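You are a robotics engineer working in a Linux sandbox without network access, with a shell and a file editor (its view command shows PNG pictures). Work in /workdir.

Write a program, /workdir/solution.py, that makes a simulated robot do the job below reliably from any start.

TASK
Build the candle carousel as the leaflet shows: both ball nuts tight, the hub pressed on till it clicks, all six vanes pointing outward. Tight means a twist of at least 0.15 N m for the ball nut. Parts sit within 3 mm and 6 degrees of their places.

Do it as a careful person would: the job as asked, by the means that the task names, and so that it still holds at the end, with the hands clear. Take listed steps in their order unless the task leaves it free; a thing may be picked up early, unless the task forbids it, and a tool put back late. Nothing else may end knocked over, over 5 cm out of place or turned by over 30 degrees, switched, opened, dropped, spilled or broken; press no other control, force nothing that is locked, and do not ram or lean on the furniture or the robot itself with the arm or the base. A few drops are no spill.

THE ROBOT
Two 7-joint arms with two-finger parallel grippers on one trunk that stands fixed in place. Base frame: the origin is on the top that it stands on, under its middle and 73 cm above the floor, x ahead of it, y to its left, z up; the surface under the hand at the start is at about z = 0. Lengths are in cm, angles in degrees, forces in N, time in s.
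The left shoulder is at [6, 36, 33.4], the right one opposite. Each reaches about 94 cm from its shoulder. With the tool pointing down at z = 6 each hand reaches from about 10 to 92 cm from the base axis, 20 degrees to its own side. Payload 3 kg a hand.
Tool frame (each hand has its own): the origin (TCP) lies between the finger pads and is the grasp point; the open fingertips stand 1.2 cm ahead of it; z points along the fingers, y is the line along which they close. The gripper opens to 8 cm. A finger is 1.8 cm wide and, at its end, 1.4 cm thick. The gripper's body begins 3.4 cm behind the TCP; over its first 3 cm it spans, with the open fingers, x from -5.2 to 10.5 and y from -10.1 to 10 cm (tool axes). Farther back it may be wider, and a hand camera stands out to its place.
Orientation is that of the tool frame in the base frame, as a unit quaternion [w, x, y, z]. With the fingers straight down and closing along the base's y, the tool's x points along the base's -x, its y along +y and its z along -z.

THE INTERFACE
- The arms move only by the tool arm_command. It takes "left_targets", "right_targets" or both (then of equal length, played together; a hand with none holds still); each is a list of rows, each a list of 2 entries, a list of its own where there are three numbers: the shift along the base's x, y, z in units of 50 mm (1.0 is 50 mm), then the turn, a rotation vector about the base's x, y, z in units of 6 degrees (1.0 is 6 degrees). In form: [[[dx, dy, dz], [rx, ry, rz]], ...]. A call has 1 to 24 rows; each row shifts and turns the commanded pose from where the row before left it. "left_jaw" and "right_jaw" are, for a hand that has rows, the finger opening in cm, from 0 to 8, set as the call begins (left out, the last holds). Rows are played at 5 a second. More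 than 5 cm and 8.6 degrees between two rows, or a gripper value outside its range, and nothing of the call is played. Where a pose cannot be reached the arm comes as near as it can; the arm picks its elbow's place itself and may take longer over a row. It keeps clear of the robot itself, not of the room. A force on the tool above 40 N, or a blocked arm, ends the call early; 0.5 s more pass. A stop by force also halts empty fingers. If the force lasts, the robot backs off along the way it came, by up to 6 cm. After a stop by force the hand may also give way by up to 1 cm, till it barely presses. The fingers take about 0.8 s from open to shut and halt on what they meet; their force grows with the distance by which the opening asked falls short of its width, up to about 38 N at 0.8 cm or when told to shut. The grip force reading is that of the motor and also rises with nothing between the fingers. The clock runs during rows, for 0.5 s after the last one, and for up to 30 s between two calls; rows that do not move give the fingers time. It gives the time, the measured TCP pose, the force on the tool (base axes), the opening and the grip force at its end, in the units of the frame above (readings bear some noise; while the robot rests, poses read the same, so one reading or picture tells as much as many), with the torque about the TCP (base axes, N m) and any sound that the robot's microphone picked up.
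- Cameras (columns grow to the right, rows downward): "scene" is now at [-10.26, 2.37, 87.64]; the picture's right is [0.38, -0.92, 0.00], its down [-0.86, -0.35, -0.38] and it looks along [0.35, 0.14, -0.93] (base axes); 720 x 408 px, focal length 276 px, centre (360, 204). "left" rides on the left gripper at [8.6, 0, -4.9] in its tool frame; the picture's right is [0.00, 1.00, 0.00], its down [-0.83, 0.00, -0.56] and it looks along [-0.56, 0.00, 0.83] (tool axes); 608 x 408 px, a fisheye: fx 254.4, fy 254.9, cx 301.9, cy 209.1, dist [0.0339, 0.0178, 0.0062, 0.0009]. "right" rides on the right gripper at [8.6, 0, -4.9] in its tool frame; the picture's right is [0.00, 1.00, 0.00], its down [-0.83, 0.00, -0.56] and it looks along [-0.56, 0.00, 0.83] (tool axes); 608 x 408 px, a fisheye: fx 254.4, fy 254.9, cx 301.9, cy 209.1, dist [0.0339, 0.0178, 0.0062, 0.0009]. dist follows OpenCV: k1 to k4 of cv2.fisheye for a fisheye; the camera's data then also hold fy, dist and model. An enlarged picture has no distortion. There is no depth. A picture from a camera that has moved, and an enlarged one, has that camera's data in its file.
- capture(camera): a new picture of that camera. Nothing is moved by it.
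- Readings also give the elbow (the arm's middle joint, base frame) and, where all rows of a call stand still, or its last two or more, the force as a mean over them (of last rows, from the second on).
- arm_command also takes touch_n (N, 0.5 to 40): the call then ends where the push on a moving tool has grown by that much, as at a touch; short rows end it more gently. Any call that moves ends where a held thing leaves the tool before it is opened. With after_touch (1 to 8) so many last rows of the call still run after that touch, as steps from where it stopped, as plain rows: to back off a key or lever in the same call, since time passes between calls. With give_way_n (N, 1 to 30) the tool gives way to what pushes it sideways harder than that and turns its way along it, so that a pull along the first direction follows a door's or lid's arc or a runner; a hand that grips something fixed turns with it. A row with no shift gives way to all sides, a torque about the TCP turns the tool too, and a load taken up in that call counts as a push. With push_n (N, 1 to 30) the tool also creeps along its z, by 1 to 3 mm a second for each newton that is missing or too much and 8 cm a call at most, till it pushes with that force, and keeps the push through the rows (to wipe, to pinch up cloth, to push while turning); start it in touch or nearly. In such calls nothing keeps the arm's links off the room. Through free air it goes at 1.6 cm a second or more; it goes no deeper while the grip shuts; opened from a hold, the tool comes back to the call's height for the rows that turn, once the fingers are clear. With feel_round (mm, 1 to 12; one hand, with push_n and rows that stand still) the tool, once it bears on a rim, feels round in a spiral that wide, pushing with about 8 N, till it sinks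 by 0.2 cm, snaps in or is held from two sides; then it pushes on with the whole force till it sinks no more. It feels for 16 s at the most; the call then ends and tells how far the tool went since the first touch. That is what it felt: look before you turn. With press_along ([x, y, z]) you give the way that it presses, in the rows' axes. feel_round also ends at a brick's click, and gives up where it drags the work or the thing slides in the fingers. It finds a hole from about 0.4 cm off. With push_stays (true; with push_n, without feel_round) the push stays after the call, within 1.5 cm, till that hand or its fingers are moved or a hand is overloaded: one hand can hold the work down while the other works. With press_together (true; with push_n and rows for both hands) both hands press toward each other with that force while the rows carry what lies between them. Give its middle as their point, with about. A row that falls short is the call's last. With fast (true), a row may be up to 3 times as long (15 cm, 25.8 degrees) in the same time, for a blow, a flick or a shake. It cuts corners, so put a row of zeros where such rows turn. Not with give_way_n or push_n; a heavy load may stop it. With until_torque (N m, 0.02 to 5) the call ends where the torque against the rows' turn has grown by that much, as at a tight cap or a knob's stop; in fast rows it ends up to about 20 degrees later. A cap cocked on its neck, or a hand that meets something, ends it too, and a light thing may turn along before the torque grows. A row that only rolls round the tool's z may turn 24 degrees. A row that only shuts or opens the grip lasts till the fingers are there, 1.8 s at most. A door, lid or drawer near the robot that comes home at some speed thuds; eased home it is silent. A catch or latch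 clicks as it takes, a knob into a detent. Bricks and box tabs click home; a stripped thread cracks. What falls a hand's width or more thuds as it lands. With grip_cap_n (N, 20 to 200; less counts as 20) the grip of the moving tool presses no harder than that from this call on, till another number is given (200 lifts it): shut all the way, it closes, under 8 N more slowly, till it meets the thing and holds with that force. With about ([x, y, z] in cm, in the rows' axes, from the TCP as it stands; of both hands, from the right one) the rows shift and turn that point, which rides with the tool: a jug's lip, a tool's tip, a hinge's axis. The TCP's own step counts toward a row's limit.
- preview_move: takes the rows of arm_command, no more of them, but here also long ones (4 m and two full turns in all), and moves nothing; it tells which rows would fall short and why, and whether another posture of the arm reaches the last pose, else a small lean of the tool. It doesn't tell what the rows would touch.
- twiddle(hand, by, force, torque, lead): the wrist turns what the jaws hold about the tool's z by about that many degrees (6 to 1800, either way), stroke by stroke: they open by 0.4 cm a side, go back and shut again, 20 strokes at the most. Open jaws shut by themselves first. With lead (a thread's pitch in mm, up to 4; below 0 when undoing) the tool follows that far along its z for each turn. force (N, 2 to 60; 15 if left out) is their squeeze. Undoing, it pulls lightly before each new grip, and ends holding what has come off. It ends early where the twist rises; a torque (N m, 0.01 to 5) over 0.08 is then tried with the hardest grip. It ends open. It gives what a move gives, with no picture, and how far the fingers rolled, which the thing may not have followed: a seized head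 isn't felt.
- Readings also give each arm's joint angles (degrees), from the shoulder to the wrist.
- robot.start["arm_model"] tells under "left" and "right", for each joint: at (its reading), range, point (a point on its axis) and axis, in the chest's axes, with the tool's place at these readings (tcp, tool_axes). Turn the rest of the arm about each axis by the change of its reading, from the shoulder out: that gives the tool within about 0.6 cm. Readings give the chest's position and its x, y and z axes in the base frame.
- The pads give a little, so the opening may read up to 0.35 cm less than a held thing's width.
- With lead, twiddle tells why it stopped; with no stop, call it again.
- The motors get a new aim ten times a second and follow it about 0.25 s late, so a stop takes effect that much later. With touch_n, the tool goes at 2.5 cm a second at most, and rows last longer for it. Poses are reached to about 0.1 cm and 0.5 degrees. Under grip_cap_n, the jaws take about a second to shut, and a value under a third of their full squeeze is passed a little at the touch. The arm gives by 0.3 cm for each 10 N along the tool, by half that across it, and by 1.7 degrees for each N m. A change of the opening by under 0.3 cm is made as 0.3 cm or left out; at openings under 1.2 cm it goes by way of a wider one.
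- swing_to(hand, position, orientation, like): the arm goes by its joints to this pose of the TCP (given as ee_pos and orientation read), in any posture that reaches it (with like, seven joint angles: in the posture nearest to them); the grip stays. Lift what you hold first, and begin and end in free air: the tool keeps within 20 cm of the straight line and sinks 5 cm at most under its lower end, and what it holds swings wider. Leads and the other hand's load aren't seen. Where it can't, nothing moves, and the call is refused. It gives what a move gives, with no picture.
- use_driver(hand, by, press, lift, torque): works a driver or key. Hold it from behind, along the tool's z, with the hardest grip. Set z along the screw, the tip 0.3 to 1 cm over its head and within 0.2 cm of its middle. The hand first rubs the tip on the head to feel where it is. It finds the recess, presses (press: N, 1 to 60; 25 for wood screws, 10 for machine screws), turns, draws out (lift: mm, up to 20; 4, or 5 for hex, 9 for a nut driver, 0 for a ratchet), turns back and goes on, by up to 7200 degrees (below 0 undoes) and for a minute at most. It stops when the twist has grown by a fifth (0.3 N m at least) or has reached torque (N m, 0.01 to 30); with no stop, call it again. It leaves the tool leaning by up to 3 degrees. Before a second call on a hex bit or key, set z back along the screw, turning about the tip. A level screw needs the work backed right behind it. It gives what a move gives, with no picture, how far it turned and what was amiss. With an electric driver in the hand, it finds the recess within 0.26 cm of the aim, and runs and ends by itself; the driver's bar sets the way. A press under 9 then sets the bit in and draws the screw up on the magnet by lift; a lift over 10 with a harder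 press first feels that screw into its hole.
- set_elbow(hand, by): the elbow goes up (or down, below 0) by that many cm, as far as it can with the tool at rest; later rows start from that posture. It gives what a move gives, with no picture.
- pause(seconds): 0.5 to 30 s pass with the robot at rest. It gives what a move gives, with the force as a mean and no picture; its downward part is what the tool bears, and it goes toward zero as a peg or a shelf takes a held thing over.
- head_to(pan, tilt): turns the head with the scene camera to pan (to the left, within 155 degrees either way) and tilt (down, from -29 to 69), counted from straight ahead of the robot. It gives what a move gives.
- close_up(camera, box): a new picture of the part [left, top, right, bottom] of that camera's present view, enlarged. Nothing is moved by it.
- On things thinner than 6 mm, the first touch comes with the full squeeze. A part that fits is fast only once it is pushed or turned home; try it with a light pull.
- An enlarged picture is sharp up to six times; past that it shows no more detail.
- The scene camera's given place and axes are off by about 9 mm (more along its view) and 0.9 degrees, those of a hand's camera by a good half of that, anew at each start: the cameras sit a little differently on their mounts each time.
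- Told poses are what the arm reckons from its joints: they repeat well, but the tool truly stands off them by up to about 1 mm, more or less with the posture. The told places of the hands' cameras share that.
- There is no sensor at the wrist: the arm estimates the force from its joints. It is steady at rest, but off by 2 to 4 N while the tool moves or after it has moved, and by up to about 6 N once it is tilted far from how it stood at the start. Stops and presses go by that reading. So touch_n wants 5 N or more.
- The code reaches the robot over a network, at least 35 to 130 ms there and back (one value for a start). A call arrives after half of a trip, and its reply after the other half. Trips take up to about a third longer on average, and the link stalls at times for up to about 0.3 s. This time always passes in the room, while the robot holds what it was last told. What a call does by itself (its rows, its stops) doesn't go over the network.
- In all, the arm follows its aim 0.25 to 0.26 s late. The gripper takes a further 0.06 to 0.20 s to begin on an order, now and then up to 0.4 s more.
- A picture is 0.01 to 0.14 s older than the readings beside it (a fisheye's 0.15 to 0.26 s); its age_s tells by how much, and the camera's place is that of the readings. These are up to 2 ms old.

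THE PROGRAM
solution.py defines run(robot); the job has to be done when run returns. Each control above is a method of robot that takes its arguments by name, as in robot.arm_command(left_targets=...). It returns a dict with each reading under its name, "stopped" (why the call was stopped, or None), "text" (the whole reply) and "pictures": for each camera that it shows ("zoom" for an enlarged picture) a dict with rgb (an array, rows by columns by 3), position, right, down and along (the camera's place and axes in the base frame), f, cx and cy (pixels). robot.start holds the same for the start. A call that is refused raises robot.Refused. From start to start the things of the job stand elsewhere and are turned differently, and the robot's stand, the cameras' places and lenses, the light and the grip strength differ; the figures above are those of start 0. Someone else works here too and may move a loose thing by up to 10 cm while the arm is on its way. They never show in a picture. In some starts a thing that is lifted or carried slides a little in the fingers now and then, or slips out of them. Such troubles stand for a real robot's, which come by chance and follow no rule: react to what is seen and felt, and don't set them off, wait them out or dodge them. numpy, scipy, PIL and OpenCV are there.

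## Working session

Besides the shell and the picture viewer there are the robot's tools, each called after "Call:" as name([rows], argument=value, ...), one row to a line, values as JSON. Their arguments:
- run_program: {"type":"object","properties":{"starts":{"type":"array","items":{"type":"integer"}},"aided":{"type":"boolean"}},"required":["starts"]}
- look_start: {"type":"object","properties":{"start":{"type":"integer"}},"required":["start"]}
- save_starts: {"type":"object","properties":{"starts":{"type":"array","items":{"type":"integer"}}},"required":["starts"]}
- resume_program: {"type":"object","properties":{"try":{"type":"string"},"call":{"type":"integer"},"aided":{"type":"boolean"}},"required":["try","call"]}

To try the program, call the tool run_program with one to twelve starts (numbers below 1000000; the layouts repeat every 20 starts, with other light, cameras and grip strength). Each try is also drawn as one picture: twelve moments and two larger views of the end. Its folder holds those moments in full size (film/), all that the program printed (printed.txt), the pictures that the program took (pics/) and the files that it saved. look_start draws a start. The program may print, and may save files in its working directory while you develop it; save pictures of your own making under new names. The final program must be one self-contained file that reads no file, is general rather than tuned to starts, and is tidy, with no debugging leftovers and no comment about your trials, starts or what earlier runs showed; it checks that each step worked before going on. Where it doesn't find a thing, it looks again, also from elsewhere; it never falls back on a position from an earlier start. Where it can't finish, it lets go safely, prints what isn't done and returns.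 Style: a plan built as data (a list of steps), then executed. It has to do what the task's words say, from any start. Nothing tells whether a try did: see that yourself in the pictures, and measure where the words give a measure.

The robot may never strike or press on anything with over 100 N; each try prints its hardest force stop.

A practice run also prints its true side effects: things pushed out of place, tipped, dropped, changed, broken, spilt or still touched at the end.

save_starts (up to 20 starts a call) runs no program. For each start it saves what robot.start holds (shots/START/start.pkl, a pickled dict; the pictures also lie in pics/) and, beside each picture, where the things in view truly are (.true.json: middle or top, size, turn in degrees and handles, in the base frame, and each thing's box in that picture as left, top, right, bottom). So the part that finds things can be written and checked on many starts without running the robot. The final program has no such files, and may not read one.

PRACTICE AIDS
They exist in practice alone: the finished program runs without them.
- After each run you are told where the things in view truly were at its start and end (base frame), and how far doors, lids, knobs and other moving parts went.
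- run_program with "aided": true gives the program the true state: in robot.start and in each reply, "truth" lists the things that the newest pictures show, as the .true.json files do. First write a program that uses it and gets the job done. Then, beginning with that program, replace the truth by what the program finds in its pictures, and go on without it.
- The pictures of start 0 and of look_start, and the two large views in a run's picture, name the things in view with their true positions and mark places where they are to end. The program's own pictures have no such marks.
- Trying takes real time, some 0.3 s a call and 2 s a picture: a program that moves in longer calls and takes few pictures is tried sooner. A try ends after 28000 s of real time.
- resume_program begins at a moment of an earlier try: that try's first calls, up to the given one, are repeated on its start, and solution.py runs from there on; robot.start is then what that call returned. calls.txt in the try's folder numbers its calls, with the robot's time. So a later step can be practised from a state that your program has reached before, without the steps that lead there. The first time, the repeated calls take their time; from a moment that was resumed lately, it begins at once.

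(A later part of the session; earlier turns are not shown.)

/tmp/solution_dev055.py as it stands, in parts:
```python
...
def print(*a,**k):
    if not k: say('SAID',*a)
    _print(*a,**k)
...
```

Call:
run_program(starts=[160,162,164,165,168,171,173,174,176,178])

```text
start 160: the program ran to its end; ended at 1485 s after 947 calls; force stops 0; side effects: none; picture: runs/062_start160/film.png
truly, at the start (base frame, cm): carousel foot middle [33.6, 14.2, 7.4], turned -93.0 degrees; tall tealight middle [16.7, 0.8, 1.0], turned -102.0 degrees; tall tealight middle [25.9, -2.5, 1.0], turned -90.0 degrees; tall tealight middle [10.5, -2.3, 1.0], turned -79.0 degrees; tall tealight middle [10.3, -18.3, 1.0], turned -78.0 degrees; turntable with spindle middle [42.5, -3.0, 9.3], turned -90.0 degrees; turned tree middle [39.0, -12.7, 3.5], turned -90.0 degrees; turned pillar middle [33.5, 0.3, 5.3], turned -96.0 degrees; turned tree middle [39.0, -18.3, 3.5], turned -90.0 degrees; turned pillar middle [35.1, -6.2, 5.3], turned -86.0 degrees; cross beam middle [42.3, 43.7, 0.5], turned -83.0 degrees; wooden vane middle [24.5, 49.9, 1.9], turned -90.0 degrees; wooden vane middle [29.7, 49.9, 1.9], turned -90.0 degrees; wooden vane middle [34.9, 49.9, 1.9], turned -90.0 degrees; wooden vane middle [24.5, 35.9, 1.9], turned -90.0 degrees; wooden vane middle [29.7, 35.9, 1.9], turned -90.0 degrees
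truly, at the end (base frame, cm): carousel foot middle [36.1, 13.4, 7.4], turned -114.0 degrees; tall tealight middle [40.1, 6.8, 2.2], turned -66.0 degrees; tall tealight middle [43.6, 14.9, 2.2], turned -100.0 degrees; tall tealight middle [28.6, 11.9, 2.2], turned 16.0 degrees; tall tealight middle [32.3, 20.0, 2.2], turned -27.0 degrees; turntable with spindle middle [36.2, 13.4, 9.5], turned -112.0 degrees; turned tree middle [38.8, 12.3, 5.7], turned -142.0 degrees; turned pillar middle [33.0, 6.3, 7.2], turned -100.0 degrees; turned tree middle [33.5, 14.6, 5.7], turned 99.0 degrees; turned pillar middle [39.4, 20.5, 7.2], turned -54.0 degrees; cross beam middle [36.2, 13.4, 13.0], turned 66.0 degrees; wooden vane middle [31.4, 10.0, 19.0], turned -144.0 degrees; wooden vane middle [36.7, 7.5, 19.0], turned -84.0 degrees; wooden vane middle [30.8, 15.9, 19.0], turned 156.0 degrees; wooden vane middle [35.6, 19.3, 19.0], turned 96.0 degrees; wooden vane middle [41.5, 11.0, 19.0], turned -24.0 degrees
a ball nut holds 0.22 N m after 6.82 turns
a ball nut holds 0.25 N m after 6.40 turns
the carousel is built

start 162: the program ran to its end; ended at 1403 s after 894 calls; force stops 0; side effects: none; picture: runs/062_start162/film.png
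truly, at the start (base frame, cm): carousel foot middle [28.0, 7.2, 7.4], turned -88.0 degrees; tall tealight middle [24.2, -9.2, 1.0], turned -64.0 degrees; tall tealight middle [24.5, -16.8, 1.0], turned -68.0 degrees; tall tealight middle [10.7, -18.7, 1.0], turned -78.0 degrees; tall tealight middle [17.7, -22.9, 1.0], turned -121.0 degrees; turntable with spindle middle [42.5, -13.0, 9.3], turned -90.0 degrees; turned tree middle [39.0, -22.7, 3.5], turned -90.0 degrees; turned pillar middle [44.6, -4.8, 5.3], turned -117.0 degrees; turned tree middle [39.0, -28.3, 3.5], turned -90.0 degrees; turned pillar middle [32.2, -12.6, 5.3], turned -125.0 degrees; cross beam middle [46.6, 22.9, 1.3], turned -78.0 degrees; wooden vane middle [24.5, 39.9, 1.9], turned -90.0 degrees; wooden vane middle [29.7, 39.9, 1.9], turned -90.0 degrees; wooden vane middle [34.9, 39.9, 1.9], turned -90.0 degrees; wooden vane middle [24.5, 25.9, 1.9], turned -90.0 degrees; wooden vane middle [29.7, 25.9, 1.9], turned -90.0 degrees
truly, at the end (base frame, cm): carousel foot middle [30.7, 6.8, 7.4], turned -107.0 degrees; tall tealight middle [23.4, 4.5, 2.2], turned -97.0 degrees; tall tealight middle [35.3, 0.7, 2.2], turned -85.0 degrees; tall tealight middle [26.1, 12.9, 2.2], turned 145.0 degrees; tall tealight middle [38.0, 9.1, 2.2], turned -153.0 degrees; turntable with spindle middle [30.7, 6.8, 9.5], turned 69.0 degrees; turned tree middle [33.3, 5.7, 5.7], turned 9.0 degrees; turned pillar middle [33.1, 14.2, 7.2], turned -104.0 degrees; turned tree middle [28.0, 7.8, 5.7], turned 84.0 degrees; turned pillar middle [28.3, -0.7, 7.2], turned -121.0 degrees; cross beam middle [30.6, 6.7, 13.0], turned -108.0 degrees; wooden vane middle [26.0, 3.1, 19.0], turned -141.0 degrees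; wooden vane middle [35.3, 10.4, 19.0], turned 39.0 degrees; wooden vane middle [31.5, 0.9, 19.0], turned -81.0 degrees; wooden vane middle [36.1, 4.6, 19.0], turned -21.0 degrees; wooden vane middle [29.8, 12.6, 19.0], turned 99.0 degrees
a ball nut holds 0.25 N m after 6.40 turns
a ball nut holds 0.25 N m after 6.36 turns
the carousel is built

start 164: the program ran to its end; ended at 1405 s after 970 calls; force stops 1, the hardest at 40 N; side effects: none; picture: runs/062_start164/film.png
truly, at the start (base frame, cm): carousel foot middle [29.2, 5.4, 7.4], turned -104.0 degrees; tall tealight middle [22.5, -11.4, 1.0], turned -55.0 degrees; tall tealight middle [10.1, -8.3, 1.0], turned -94.0 degrees; tall tealight middle [12.0, -18.5, 1.0], turned -65.0 degrees; tall tealight middle [24.1, -33.6, 1.0], turned -84.0 degrees; turntable with spindle middle [42.5, -13.0, 9.3], turned -90.0 degrees; turned tree middle [39.0, -22.7, 3.5], turned -90.0 degrees; turned pillar middle [31.8, -11.3, 5.3], turned -81.0 degrees; turned tree middle [39.0, -28.3, 3.5], turned -90.0 degrees; turned pillar middle [29.5, -19.1, 5.3], turned -79.0 degrees; cross beam middle [43.2, 31.5, 1.1], turned -106.0 degrees; wooden vane middle [24.5, 39.9, 1.9], turned -90.0 degrees; wooden vane middle [29.7, 39.9, 1.9], turned -90.0 degrees; wooden vane middle [34.9, 39.9, 1.9], turned -90.0 degrees; wooden vane middle [24.5, 25.9, 1.9], turned -90.0 degrees; wooden vane middle [29.7, 25.9, 1.9], turned -90.0 degrees
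truly, at the end (base frame, cm): carousel foot middle [30.9, 6.1, 7.4], turned -97.0 degrees; tall tealight middle [24.2, 2.4, 2.2], turned -61.0 degrees; tall tealight middle [36.5, 1.0, 2.2], turned -118.0 degrees; tall tealight middle [37.7, 9.6, 2.2], turned -119.0 degrees; tall tealight middle [25.2, 11.1, 2.2], turned -86.0 degrees; turntable with spindle middle [30.9, 6.1, 9.5], turned -99.0 degrees; turned tree middle [33.7, 5.6, 5.7], turned -113.0 degrees; turned pillar middle [30.0, -1.7, 7.2], turned -42.0 degrees; turned tree middle [28.1, 6.5, 5.7], turned 51.0 degrees; turned pillar middle [31.8, 13.9, 7.2], turned -41.0 degrees; cross beam middle [30.9, 6.0, 13.0], turned 83.0 degrees; wooden vane middle [36.7, 5.2, 19.0], turned -8.0 degrees; wooden vane middle [34.5, 10.7, 19.0], turned 52.0 degrees; wooden vane middle [33.1, 0.6, 19.0], turned -68.0 degrees; wooden vane middle [27.3, 1.4, 19.0], turned -128.0 degrees; wooden vane middle [28.7, 11.6, 19.0], turned 112.0 degrees
the tealight is not where it was; trying again
the beam sits askew in the fingers; trying again
the right hand met something; trying again
the fingers lost the ball nut; trying again
a ball nut holds 0.25 N m after 6.41 turns
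a ball nut holds 0.25 N m after 6.40 turns
the carousel is built

start 165: the program ran to its end; ended at 1406 s after 898 calls; force stops 0; side effects: none; picture: runs/062_start165/film.png
truly, at the start (base frame, cm): carousel foot middle [29.8, 5.8, 7.4], turned -83.0 degrees; tall tealight middle [12.9, -7.3, 1.0], turned -109.0 degrees; tall tealight middle [25.6, -10.2, 1.0], turned -68.0 degrees; tall tealight middle [16.5, -20.8, 1.0], turned -99.0 degrees; tall tealight middle [23.0, -19.7, 1.0], turned -69.0 degrees; turntable with spindle middle [42.5, -13.0, 9.3], turned -90.0 degrees; turned tree middle [39.0, -22.7, 3.5], turned -90.0 degrees; turned pillar middle [30.9, -12.6, 5.3], turned -90.0 degrees; turned tree middle [39.0, -28.3, 3.5], turned -90.0 degrees; turned pillar middle [29.9, -19.3, 5.3], turned -114.0 degrees; cross beam middle [45.8, 24.6, 1.5], turned -91.0 degrees; wooden vane middle [24.5, 39.9, 1.9], turned -90.0 degrees; wooden vane middle [29.7, 39.9, 1.9], turned -90.0 degrees; wooden vane middle [34.9, 39.9, 1.9], turned -90.0 degrees; wooden vane middle [24.5, 25.9, 1.9], turned -90.0 degrees; wooden vane middle [29.7, 25.9, 1.9], turned -90.0 degrees
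truly, at the end (base frame, cm): carousel foot middle [29.9, 5.8, 7.4], turned -84.0 degrees; tall tealight middle [36.5, 2.1, 2.2], turned -119.0 degrees; tall tealight middle [23.2, 9.5, 2.2], turned 42.0 degrees; tall tealight middle [24.1, 0.9, 2.2], turned -124.0 degrees; tall tealight middle [35.7, 10.8, 2.2], turned -18.0 degrees; turntable with spindle middle [29.9, 5.8, 9.5], turned -82.0 degrees; turned tree middle [27.0, 5.4, 5.7], turned 98.0 degrees; turned pillar middle [30.6, -2.0, 7.2], turned -69.0 degrees; turned tree middle [32.8, 6.2, 5.7], turned -52.0 degrees; turned pillar middle [29.1, 13.5, 7.2], turned -76.0 degrees; cross beam middle [29.9, 5.9, 13.0], turned -84.0 degrees; wooden vane middle [24.0, 4.9, 19.0], turned -171.0 degrees; wooden vane middle [26.2, 10.5, 19.0], turned 128.0 degrees; wooden vane middle [35.7, 6.7, 19.0], turned 9.0 degrees; wooden vane middle [33.5, 1.2, 19.0], turned -51.0 degrees; wooden vane middle [32.0, 11.3, 19.0], turned 69.0 degrees
a ball nut holds 0.25 N m after 6.43 turns
a ball nut holds 0.25 N m after 6.46 turns
the carousel is built

start 168: the program ran to its end; ended at 1463 s after 939 calls; force stops 1, the hardest at 40 N; side effects: none; picture: runs/062_start168/film.png
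truly, at the start (base frame, cm): carousel foot middle [34.4, 18.1, 7.4], turned -86.0 degrees; tall tealight middle [17.6, 1.7, 1.0], turned -72.0 degrees; tall tealight middle [19.7, -8.6, 1.0], turned -84.0 degrees; tall tealight middle [13.3, -4.6, 1.0], turned -71.0 degrees; tall tealight middle [14.3, -16.1, 1.0], turned -56.0 degrees; turntable with spindle middle [42.5, -3.0, 9.3], turned -90.0 degrees; turned tree middle [39.0, -12.7, 3.5], turned -90.0 degrees; turned pillar middle [29.7, -0.4, 5.3], turned -63.0 degrees; turned tree middle [39.0, -18.3, 3.5], turned -90.0 degrees; turned pillar middle [29.6, -9.1, 5.3], turned -59.0 degrees; cross beam middle [43.0, 40.5, 0.5], turned -96.0 degrees; wooden vane middle [24.5, 49.9, 1.9], turned -90.0 degrees; wooden vane middle [29.7, 49.9, 1.9], turned -90.0 degrees; wooden vane middle [34.9, 49.9, 1.9], turned -90.0 degrees; wooden vane middle [24.5, 35.9, 1.9], turned -90.0 degrees; wooden vane middle [29.7, 35.9, 1.9], turned -90.0 degrees
truly, at the end (base frame, cm): carousel foot middle [37.0, 17.7, 7.4], turned -107.0 degrees; tall tealight middle [44.3, 20.1, 2.2], turned -55.0 degrees; tall tealight middle [41.7, 11.6, 2.2], turned -86.0 degrees; tall tealight middle [29.9, 15.3, 2.2], turned -88.0 degrees; tall tealight middle [32.4, 23.7, 2.2], turned 77.0 degrees; turntable with spindle middle [37.0, 17.7, 9.5], turned -106.0 degrees; turned tree middle [39.8, 16.9, 5.7], turned -105.0 degrees; turned pillar middle [34.7, 10.2, 7.2], turned -110.0 degrees; turned tree middle [34.2, 18.5, 5.7], turned 44.0 degrees; turned pillar middle [39.3, 25.2, 7.2], turned 11.0 degrees; cross beam middle [37.1, 17.7, 13.0], turned -107.0 degrees; wooden vane middle [38.7, 12.0, 19.0], turned -74.0 degrees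; wooden vane middle [42.8, 16.2, 19.0], turned -14.0 degrees; wooden vane middle [32.9, 13.5, 19.0], turned -134.0 degrees; wooden vane middle [31.3, 19.1, 19.0], turned 166.0 degrees; wooden vane middle [41.2, 21.9, 19.0], turned 46.0 degrees
the beam sits askew in the fingers; trying again
a ball nut holds 0.25 N m after 6.46 turns
a ball nut holds 0.25 N m after 6.40 turns
the carousel is built

start 171: the program ran to its end; ended at 2034 s after 1183 calls; force stops 0; side effects: none; picture: runs/062_start171/film.png
truly, at the start (base frame, cm): carousel foot middle [36.4, 16.1, 7.4], turned -88.0 degrees; tall tealight middle [13.8, 3.7, 1.0], turned -67.0 degrees; tall tealight middle [16.3, -6.8, 1.0], turned -91.0 degrees; tall tealight middle [25.3, -12.6, 1.0], turned -68.0 degrees; tall tealight middle [10.8, -17.2, 1.0], turned -110.0 degrees; turntable with spindle middle [42.5, -3.0, 9.3], turned -90.0 degrees; turned tree middle [39.0, -12.7, 3.5], turned -90.0 degrees; turned pillar middle [21.5, 6.9, 5.3], turned -84.0 degrees; turned tree middle [39.0, -18.3, 3.5], turned -90.0 degrees; turned pillar middle [31.5, -9.7, 5.3], turned -76.0 degrees; cross beam middle [41.8, 48.1, 0.5], turned -76.0 degrees; wooden vane middle [24.5, 49.9, 1.9], turned -90.0 degrees; wooden vane middle [29.7, 49.9, 1.9], turned -90.0 degrees; wooden vane middle [34.9, 49.9, 1.9], turned -90.0 degrees; wooden vane middle [24.5, 35.9, 1.9], turned -90.0 degrees; wooden vane middle [29.7, 35.9, 1.9], turned -90.0 degrees
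truly, at the end (base frame, cm): carousel foot middle [37.7, 16.9, 7.4], turned -103.0 degrees; tall tealight middle [44.8, 19.8, 2.2], turned 53.0 degrees; tall tealight middle [32.6, 22.6, 2.2], turned -134.0 degrees; tall tealight middle [42.7, 11.2, 2.2], turned -67.0 degrees; tall tealight middle [30.7, 14.0, 2.2], turned 176.0 degrees; turntable with spindle middle [37.7, 16.9, 9.5], turned 77.0 degrees; turned tree middle [34.9, 17.5, 5.7], turned -44.0 degrees; turned pillar middle [36.0, 9.3, 7.2], turned -91.0 degrees; turned tree middle [40.6, 16.2, 5.7], turned -29.0 degrees; turned pillar middle [39.5, 24.5, 7.2], turned -90.0 degrees; cross beam middle [37.8, 16.8, 13.0], turned 77.0 degrees; wooden vane middle [41.7, 21.2, 19.0], turned 48.0 degrees; wooden vane middle [39.5, 11.3, 19.0], turned -72.0 degrees; wooden vane middle [32.0, 18.2, 19.0], turned 168.0 degrees; wooden vane middle [25.0, -15.3, 1.0], turned 120.0 degrees; wooden vane middle [33.8, 12.5, 19.0], turned -132.0 degrees
a ball nut holds 0.25 N m after 6.41 turns
the ball nut has not stayed in its seat; trying again
a ball nut holds 0.25 N m after 6.52 turns
the ball nut has not stayed in its seat; trying again
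a ball nut holds 0.25 N m after 6.93 turns
the ball nut has not stayed in its seat; trying again
a ball nut holds 0.25 N m after 6.93 turns
a ball nut holds 0.25 N m after 6.36 turns
the vane does not sit in the fingers as it should; trying again
the vane does not sit in the fingers as it should; trying again
no hand can take a vane to its place; trying again
the vane does not sit in the fingers as it should; trying again
the vane sits askew in the fingers; trying again
the vane is not where it was; trying again
the vane is not where it was; trying again
stopped: the vane is not where it was
not done: plug a vane into the hub (1 to go)

start 173: the program ran to its end; ended at 420 s after 301 calls; force stops 0; side effects: none; picture: runs/062_start173/film.png
truly, at the start (base frame, cm): carousel foot middle [36.7, 7.6, 7.4], turned -94.0 degrees; tall tealight middle [23.8, -11.5, 1.0], turned -111.0 degrees; tall tealight middle [34.2, -16.7, 1.0], turned -101.0 degrees; tall tealight middle [17.7, -23.9, 1.0], turned -89.0 degrees; tall tealight middle [37.5, -36.4, 1.0], turned -72.0 degrees; turntable with spindle middle [42.5, -13.0, 9.3], turned -90.0 degrees; turned tree middle [39.0, -22.7, 3.5], turned -90.0 degrees; turned pillar middle [18.7, -5.7, 5.3], turned -90.0 degrees; turned tree middle [39.0, -28.3, 3.5], turned -90.0 degrees; turned pillar middle [29.3, -11.1, 5.3], turned -91.0 degrees; cross beam middle [42.4, 39.2, 0.5], turned -98.0 degrees; wooden vane middle [24.5, 39.9, 1.9], turned -90.0 degrees; wooden vane middle [29.7, 39.9, 1.9], turned -90.0 degrees; wooden vane middle [34.9, 39.9, 1.9], turned -90.0 degrees; wooden vane middle [24.5, 25.9, 1.9], turned -90.0 degrees; wooden vane middle [29.7, 25.9, 1.9], turned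 -90.0 degrees
truly, at the end (base frame, cm): carousel foot middle [36.7, 7.6, 7.4], turned -94.0 degrees; tall tealight middle [23.8, -11.5, 1.0], turned -111.0 degrees; tall tealight middle [42.6, 2.8, 2.2], turned -89.0 degrees; tall tealight middle [43.2, 11.6, 2.2], turned -17.0 degrees; tall tealight middle [47.1, 1.2, 1.8], turned -30.0 degrees; turntable with spindle middle [42.5, -13.0, 9.3], turned -90.0 degrees; turned tree middle [39.0, -22.7, 3.5], turned -90.0 degrees; turned pillar middle [18.7, -5.7, 5.3], turned -90.0 degrees; turned tree middle [39.0, -28.3, 3.5], turned -90.0 degrees; turned pillar middle [29.3, -11.1, 5.3], turned -91.0 degrees; cross beam middle [42.4, 39.2, 0.5], turned -98.0 degrees; wooden vane middle [24.5, 39.9, 1.9], turned -90.0 degrees; wooden vane middle [29.7, 39.9, 1.9], turned -90.0 degrees; wooden vane middle [34.9, 39.9, 1.9], turned -90.0 degrees; wooden vane middle [24.5, 25.9, 1.9], turned -90.0 degrees; wooden vane middle [29.7, 25.9, 1.9], turned -90.0 degrees
the tealight has slipped out of the fingers; trying again
the tealight is not where it was; trying again
the tealight is not where it was; trying again
the tealight is not where it was; trying again
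the tealight is not where it was; trying again
the tealight is not where it was; trying again
the tealight is not where it was; trying again
the tealight is not where it was; trying again
the tealight is not where it was; trying again
stopped: the tealight did not get to its place
not done: set a tealight in its recess (2 to go)
not done: stand the turntable's pin in the foot (1 to go)
not done: stand a tree in the turntable (2 to go)
not done: slide a pillar over a rod (2 to go)
not done: lay the beam over the spindle and the rods (1 to go)
not done: screw a ball nut tight (2 to go)
not done: press the hub on the spindle (1 to go)
not done: plug a vane into the hub (6 to go)

start 174: the program ran to its end; ended at 1531 s after 960 calls; force stops 0; side effects: none; picture: runs/062_start174/film.png
truly, at the start (base frame, cm): carousel foot middle [34.9, 14.1, 7.4], turned -93.0 degrees; tall tealight middle [12.1, 6.0, 1.0], turned -77.0 degrees; tall tealight middle [19.9, 0.5, 1.0], turned -57.0 degrees; tall tealight middle [21.8, -10.1, 1.0], turned -94.0 degrees; tall tealight middle [18.8, -22.6, 1.0], turned -110.0 degrees; turntable with spindle middle [42.5, -3.0, 9.3], turned -90.0 degrees; turned tree middle [39.0, -12.7, 3.5], turned -90.0 degrees; turned pillar middle [29.5, -2.0, 5.3], turned -81.0 degrees; turned tree middle [39.0, -18.3, 3.5], turned -90.0 degrees; turned pillar middle [28.5, -8.1, 5.3], turned -105.0 degrees; cross beam middle [42.4, 43.7, 0.5], turned -93.0 degrees; wooden vane middle [24.5, 49.9, 1.9], turned -90.0 degrees; wooden vane middle [29.7, 49.9, 1.9], turned -90.0 degrees; wooden vane middle [34.9, 49.9, 1.9], turned -90.0 degrees; wooden vane middle [24.5, 35.9, 1.9], turned -90.0 degrees; wooden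 vane middle [29.7, 35.9, 1.9], turned -90.0 degrees
truly, at the end (base frame, cm): carousel foot middle [34.9, 14.3, 7.4], turned -93.0 degrees; tall tealight middle [29.1, 19.1, 2.2], turned -154.0 degrees; tall tealight middle [41.5, 18.4, 2.2], turned -45.0 degrees; tall tealight middle [28.5, 10.3, 2.2], turned -142.0 degrees; tall tealight middle [40.9, 9.6, 2.2], turned -66.0 degrees; turntable with spindle middle [34.9, 14.4, 9.5], turned 90.0 degrees; turned tree middle [32.1, 14.3, 5.7], turned 166.0 degrees; turned pillar middle [34.4, 6.5, 7.2], turned -77.0 degrees; turned tree middle [37.8, 14.4, 5.7], turned 30.0 degrees; turned pillar middle [35.4, 22.1, 7.2], turned -33.0 degrees; cross beam middle [34.9, 14.3, 13.0], turned 87.0 degrees; wooden vane middle [37.9, 9.3, 19.0], turned -60.0 degrees; wooden vane middle [40.8, 14.4, 19.0], turned 0.0 degrees; wooden vane middle [32.0, 9.2, 19.0], turned -120.0 degrees; wooden vane middle [37.8, 19.5, 19.0], turned 60.0 degrees; wooden vane middle [29.0, 14.3, 19.0], turned -180.0 degrees
the ball nut is not where it was; trying again
a ball nut holds 0.25 N m after 6.67 turns
a ball nut holds 0.25 N m after 6.46 turns
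the carousel is built

start 176: the program ran to its end; ended at 1487 s after 910 calls; force stops 0; side effects: none; picture: runs/062_start176/film.png
truly, at the start (base frame, cm): carousel foot middle [28.7, 6.2, 7.4], turned -95.0 degrees; tall tealight middle [18.2, -11.1, 1.0], turned -114.0 degrees; tall tealight middle [25.2, -18.1, 1.0], turned -119.0 degrees; tall tealight middle [25.3, -25.8, 1.0], turned -92.0 degrees; tall tealight middle [17.0, -25.8, 1.0], turned -55.0 degrees; turntable with spindle middle [42.5, -13.0, 9.3], turned -90.0 degrees; turned tree middle [39.0, -22.7, 3.5], turned -90.0 degrees; turned pillar middle [31.0, -10.0, 5.3], turned -63.0 degrees; turned tree middle [39.0, -28.3, 3.5], turned -90.0 degrees; turned pillar middle [31.3, -17.8, 5.3], turned -112.0 degrees; cross beam middle [44.4, 25.3, 1.2], turned -102.0 degrees; wooden vane middle [24.5, 39.9, 1.9], turned -90.0 degrees; wooden vane middle [29.7, 39.9, 1.9], turned -90.0 degrees; wooden vane middle [34.9, 39.9, 1.9], turned -90.0 degrees; wooden vane middle [24.5, 25.9, 1.9], turned -90.0 degrees; wooden vane middle [29.7, 25.9, 1.9], turned -90.0 degrees
truly, at the end (base frame, cm): carousel foot middle [28.8, 6.2, 7.4], turned -95.0 degrees; tall tealight middle [22.3, 2.3, 2.2], turned -88.0 degrees; tall tealight middle [34.7, 1.3, 2.2], turned -94.0 degrees; tall tealight middle [35.4, 10.0, 2.2], turned -97.0 degrees; tall tealight middle [23.0, 11.1, 2.2], turned 136.0 degrees; turntable with spindle middle [28.8, 6.2, 9.5], turned 87.0 degrees; turned tree middle [31.7, 6.1, 5.7], turned 27.0 degrees; turned pillar middle [28.2, -1.6, 7.2], turned -68.0 degrees; turned tree middle [25.9, 6.3, 5.7], turned 163.0 degrees; turned pillar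 middle [29.4, 14.0, 7.2], turned -63.0 degrees; cross beam middle [28.8, 6.2, 13.0], turned -94.0 degrees; wooden vane middle [22.9, 6.4, 19.0], turned 178.0 degrees; wooden vane middle [26.1, 11.4, 19.0], turned 118.0 degrees; wooden vane middle [34.7, 5.9, 19.0], turned -2.0 degrees; wooden vane middle [31.5, 1.0, 19.0], turned -62.0 degrees; wooden vane middle [31.9, 11.2, 19.0], turned 58.0 degrees
the beam sits askew in the fingers; trying again
a ball nut holds 0.25 N m after 6.51 turns
a ball nut holds 0.25 N m after 6.40 turns
the carousel is built

start 178: the program ran to its end; ended at 1496 s after 973 calls; force stops 0; side effects: none; picture: runs/062_start178/film.png
truly, at the start (base frame, cm): carousel foot middle [33.3, 13.9, 7.4], turned -90.0 degrees; tall tealight middle [17.8, 3.2, 1.0], turned -52.0 degrees; tall tealight middle [20.9, -6.1, 1.0], turned -65.0 degrees; tall tealight middle [24.5, -13.8, 1.0], turned -113.0 degrees; tall tealight middle [16.3, -20.8, 1.0], turned -118.0 degrees; turntable with spindle middle [42.5, -3.0, 9.3], turned -90.0 degrees; turned tree middle [39.0, -12.7, 3.5], turned -90.0 degrees; turned pillar middle [30.2, -1.7, 5.3], turned -80.0 degrees; turned tree middle [39.0, -18.3, 3.5], turned -90.0 degrees; turned pillar middle [29.4, -6.2, 5.3], turned -92.0 degrees; cross beam middle [42.4, 44.8, 0.5], turned -75.0 degrees; wooden vane middle [24.5, 49.9, 1.9], turned -90.0 degrees; wooden vane middle [29.7, 49.9, 1.9], turned -90.0 degrees; wooden vane middle [34.9, 49.9, 1.9], turned -90.0 degrees; wooden vane middle [24.5, 35.9, 1.9], turned -90.0 degrees; wooden vane middle [29.7, 35.9, 1.9], turned -90.0 degrees
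truly, at the end (base frame, cm): carousel foot middle [35.9, 13.1, 7.4], turned -111.0 degrees; tall tealight middle [28.4, 11.3, 2.2], turned -59.0 degrees; tall tealight middle [43.3, 15.0, 2.2], turned -87.0 degrees; tall tealight middle [40.2, 6.8, 2.2], turned -88.0 degrees; tall tealight middle [31.6, 19.5, 2.2], turned 11.0 degrees; turntable with spindle middle [35.9, 13.1, 9.5], turned -111.0 degrees; turned tree middle [33.2, 14.1, 5.7], turned 144.0 degrees; turned pillar middle [33.0, 5.9, 7.2], turned -79.0 degrees; turned tree middle [38.5, 12.1, 5.7], turned -114.0 degrees; turned pillar middle [38.6, 20.4, 7.2], turned -97.0 degrees; cross beam middle [35.8, 13.1, 13.0], turned 69.0 degrees; wooden vane middle [41.4, 10.9, 19.0], turned -21.0 degrees; wooden vane middle [36.7, 7.3, 19.0], turned -81.0 degrees; wooden vane middle [30.4, 15.2, 19.0], turned 159.0 degrees; wooden vane middle [35.0, 18.9, 19.0], turned 99.0 degrees; wooden vane middle [31.3, 9.4, 19.0], turned -141.0 degrees
the turntable has slipped out of the fingers; trying again
a ball nut holds 0.25 N m after 6.40 turns
a ball nut holds 0.25 N m after 6.45 turns
the vane has slipped out of the fingers; trying again
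the left arm strays from its way; trying again
the carousel is built
```

```bash
cd /workdir; cmp solution.py backup/solution_062.py && echo same; python3 -c "import ast;ast.parse(open('solution.py').read());print('ok')"; wc -l solution.py; ls -d runs/062_*; ls runs/062_start160* runs/062_start160*/film
```

```text
same
ok
2421 solution.py
runs/062_start160
runs/062_start162
runs/062_start164
runs/062_start165
runs/062_start168
runs/062_start171
runs/062_start173
runs/062_start174
runs/062_start176
runs/062_start178
runs/062_start160:
calls.txt
film
film.png
pics
printed.txt
solution.py

runs/062_start160/film:
00_0s.png
01_63s.png
02_98s.png
03_156s.png
04_246s.png
05_342s.png
06_528s.png
07_687s.png
08_858s.png
09_1057s.png
10_1234s.png
11_1485s.png
```

```bash
cd /workdir; python3 -c "
from PIL import Image, ImageDraw
import glob
fs=sorted(glob.glob('runs/062_start*/film/11_*.png'))
ims=[Image.open(f).convert('RGB') for f in fs]
print([i.size for i in ims][:2])
w,h=ims[0].size
s=500/w
W,H=500,int(h*s)
M=Image.new('RGB',(W*4,H*3),'white')
for k,(f,i) in enumerate(zip(fs,ims)):
    t=i.resize((W,H)); ImageDraw.Draw(t).text((5,5),f.split('/')[1],fill='red'); M.paste(t,((k%4)*W,(k//4)*H))
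M.save('/tmp/end062.png')
"
```

```text
[(640, 400), (640, 400)]
```

View /tmp/end062.png

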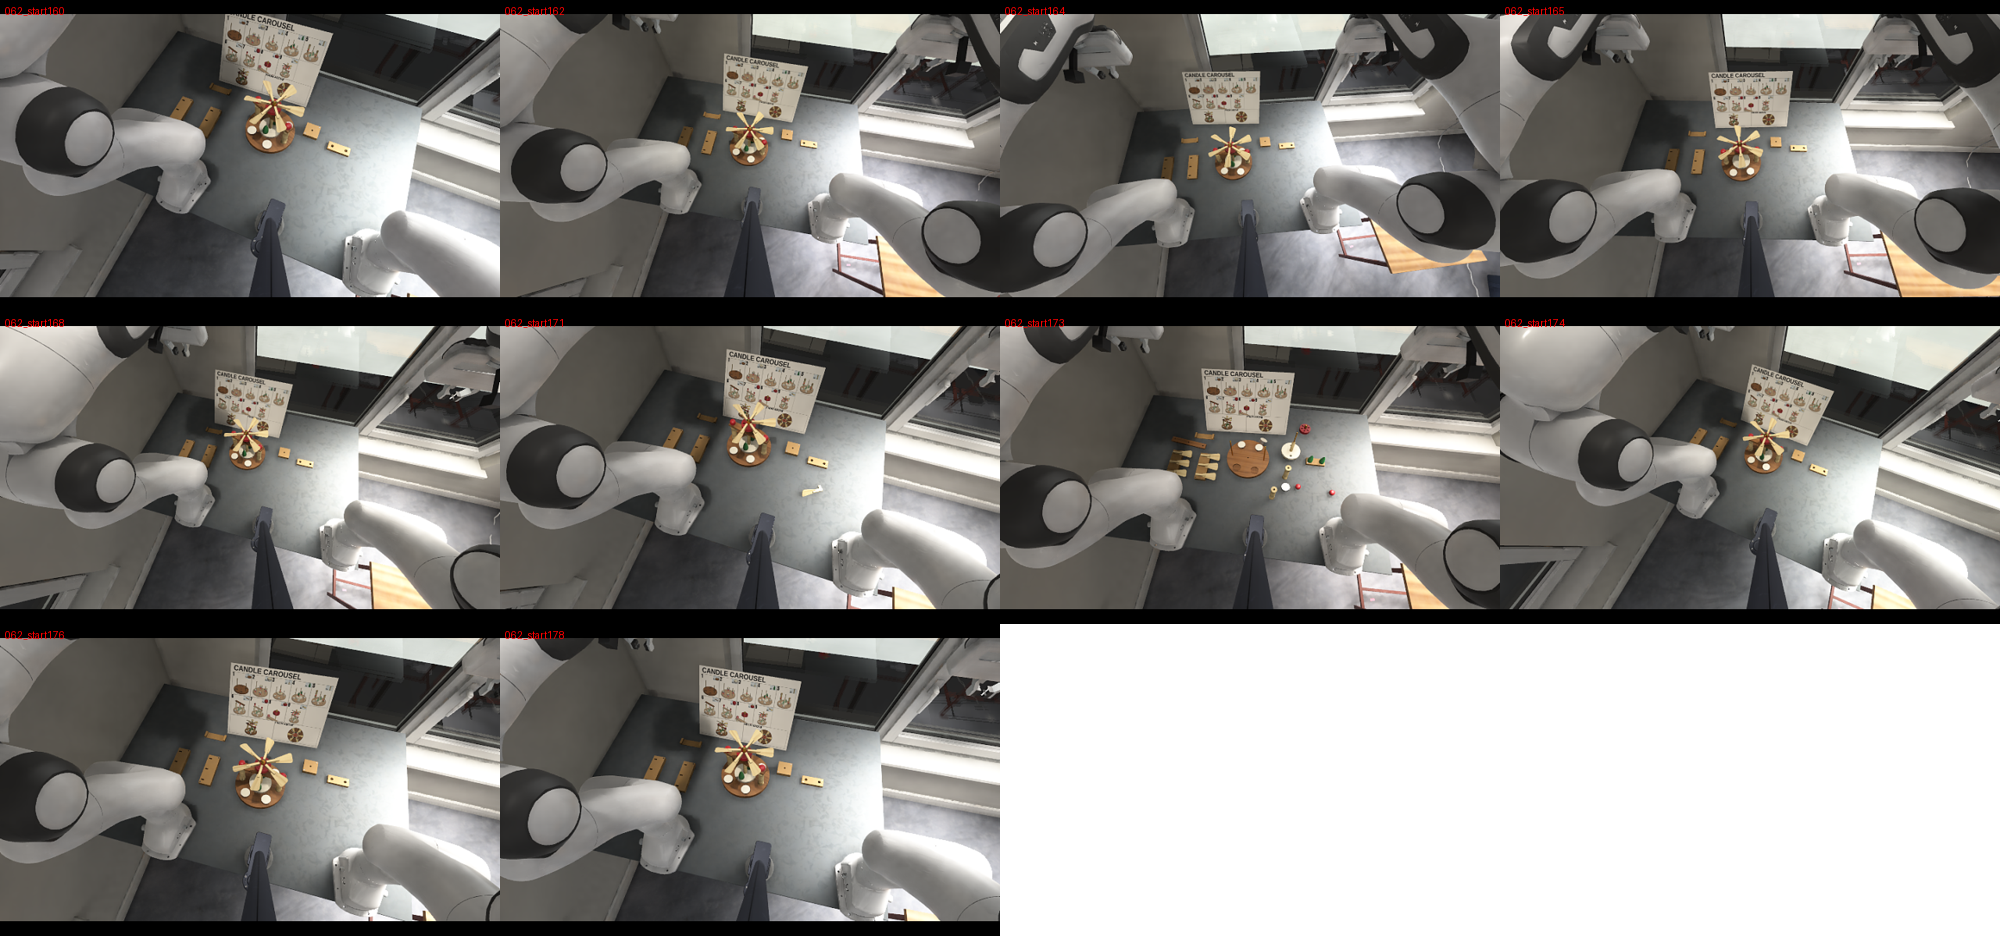

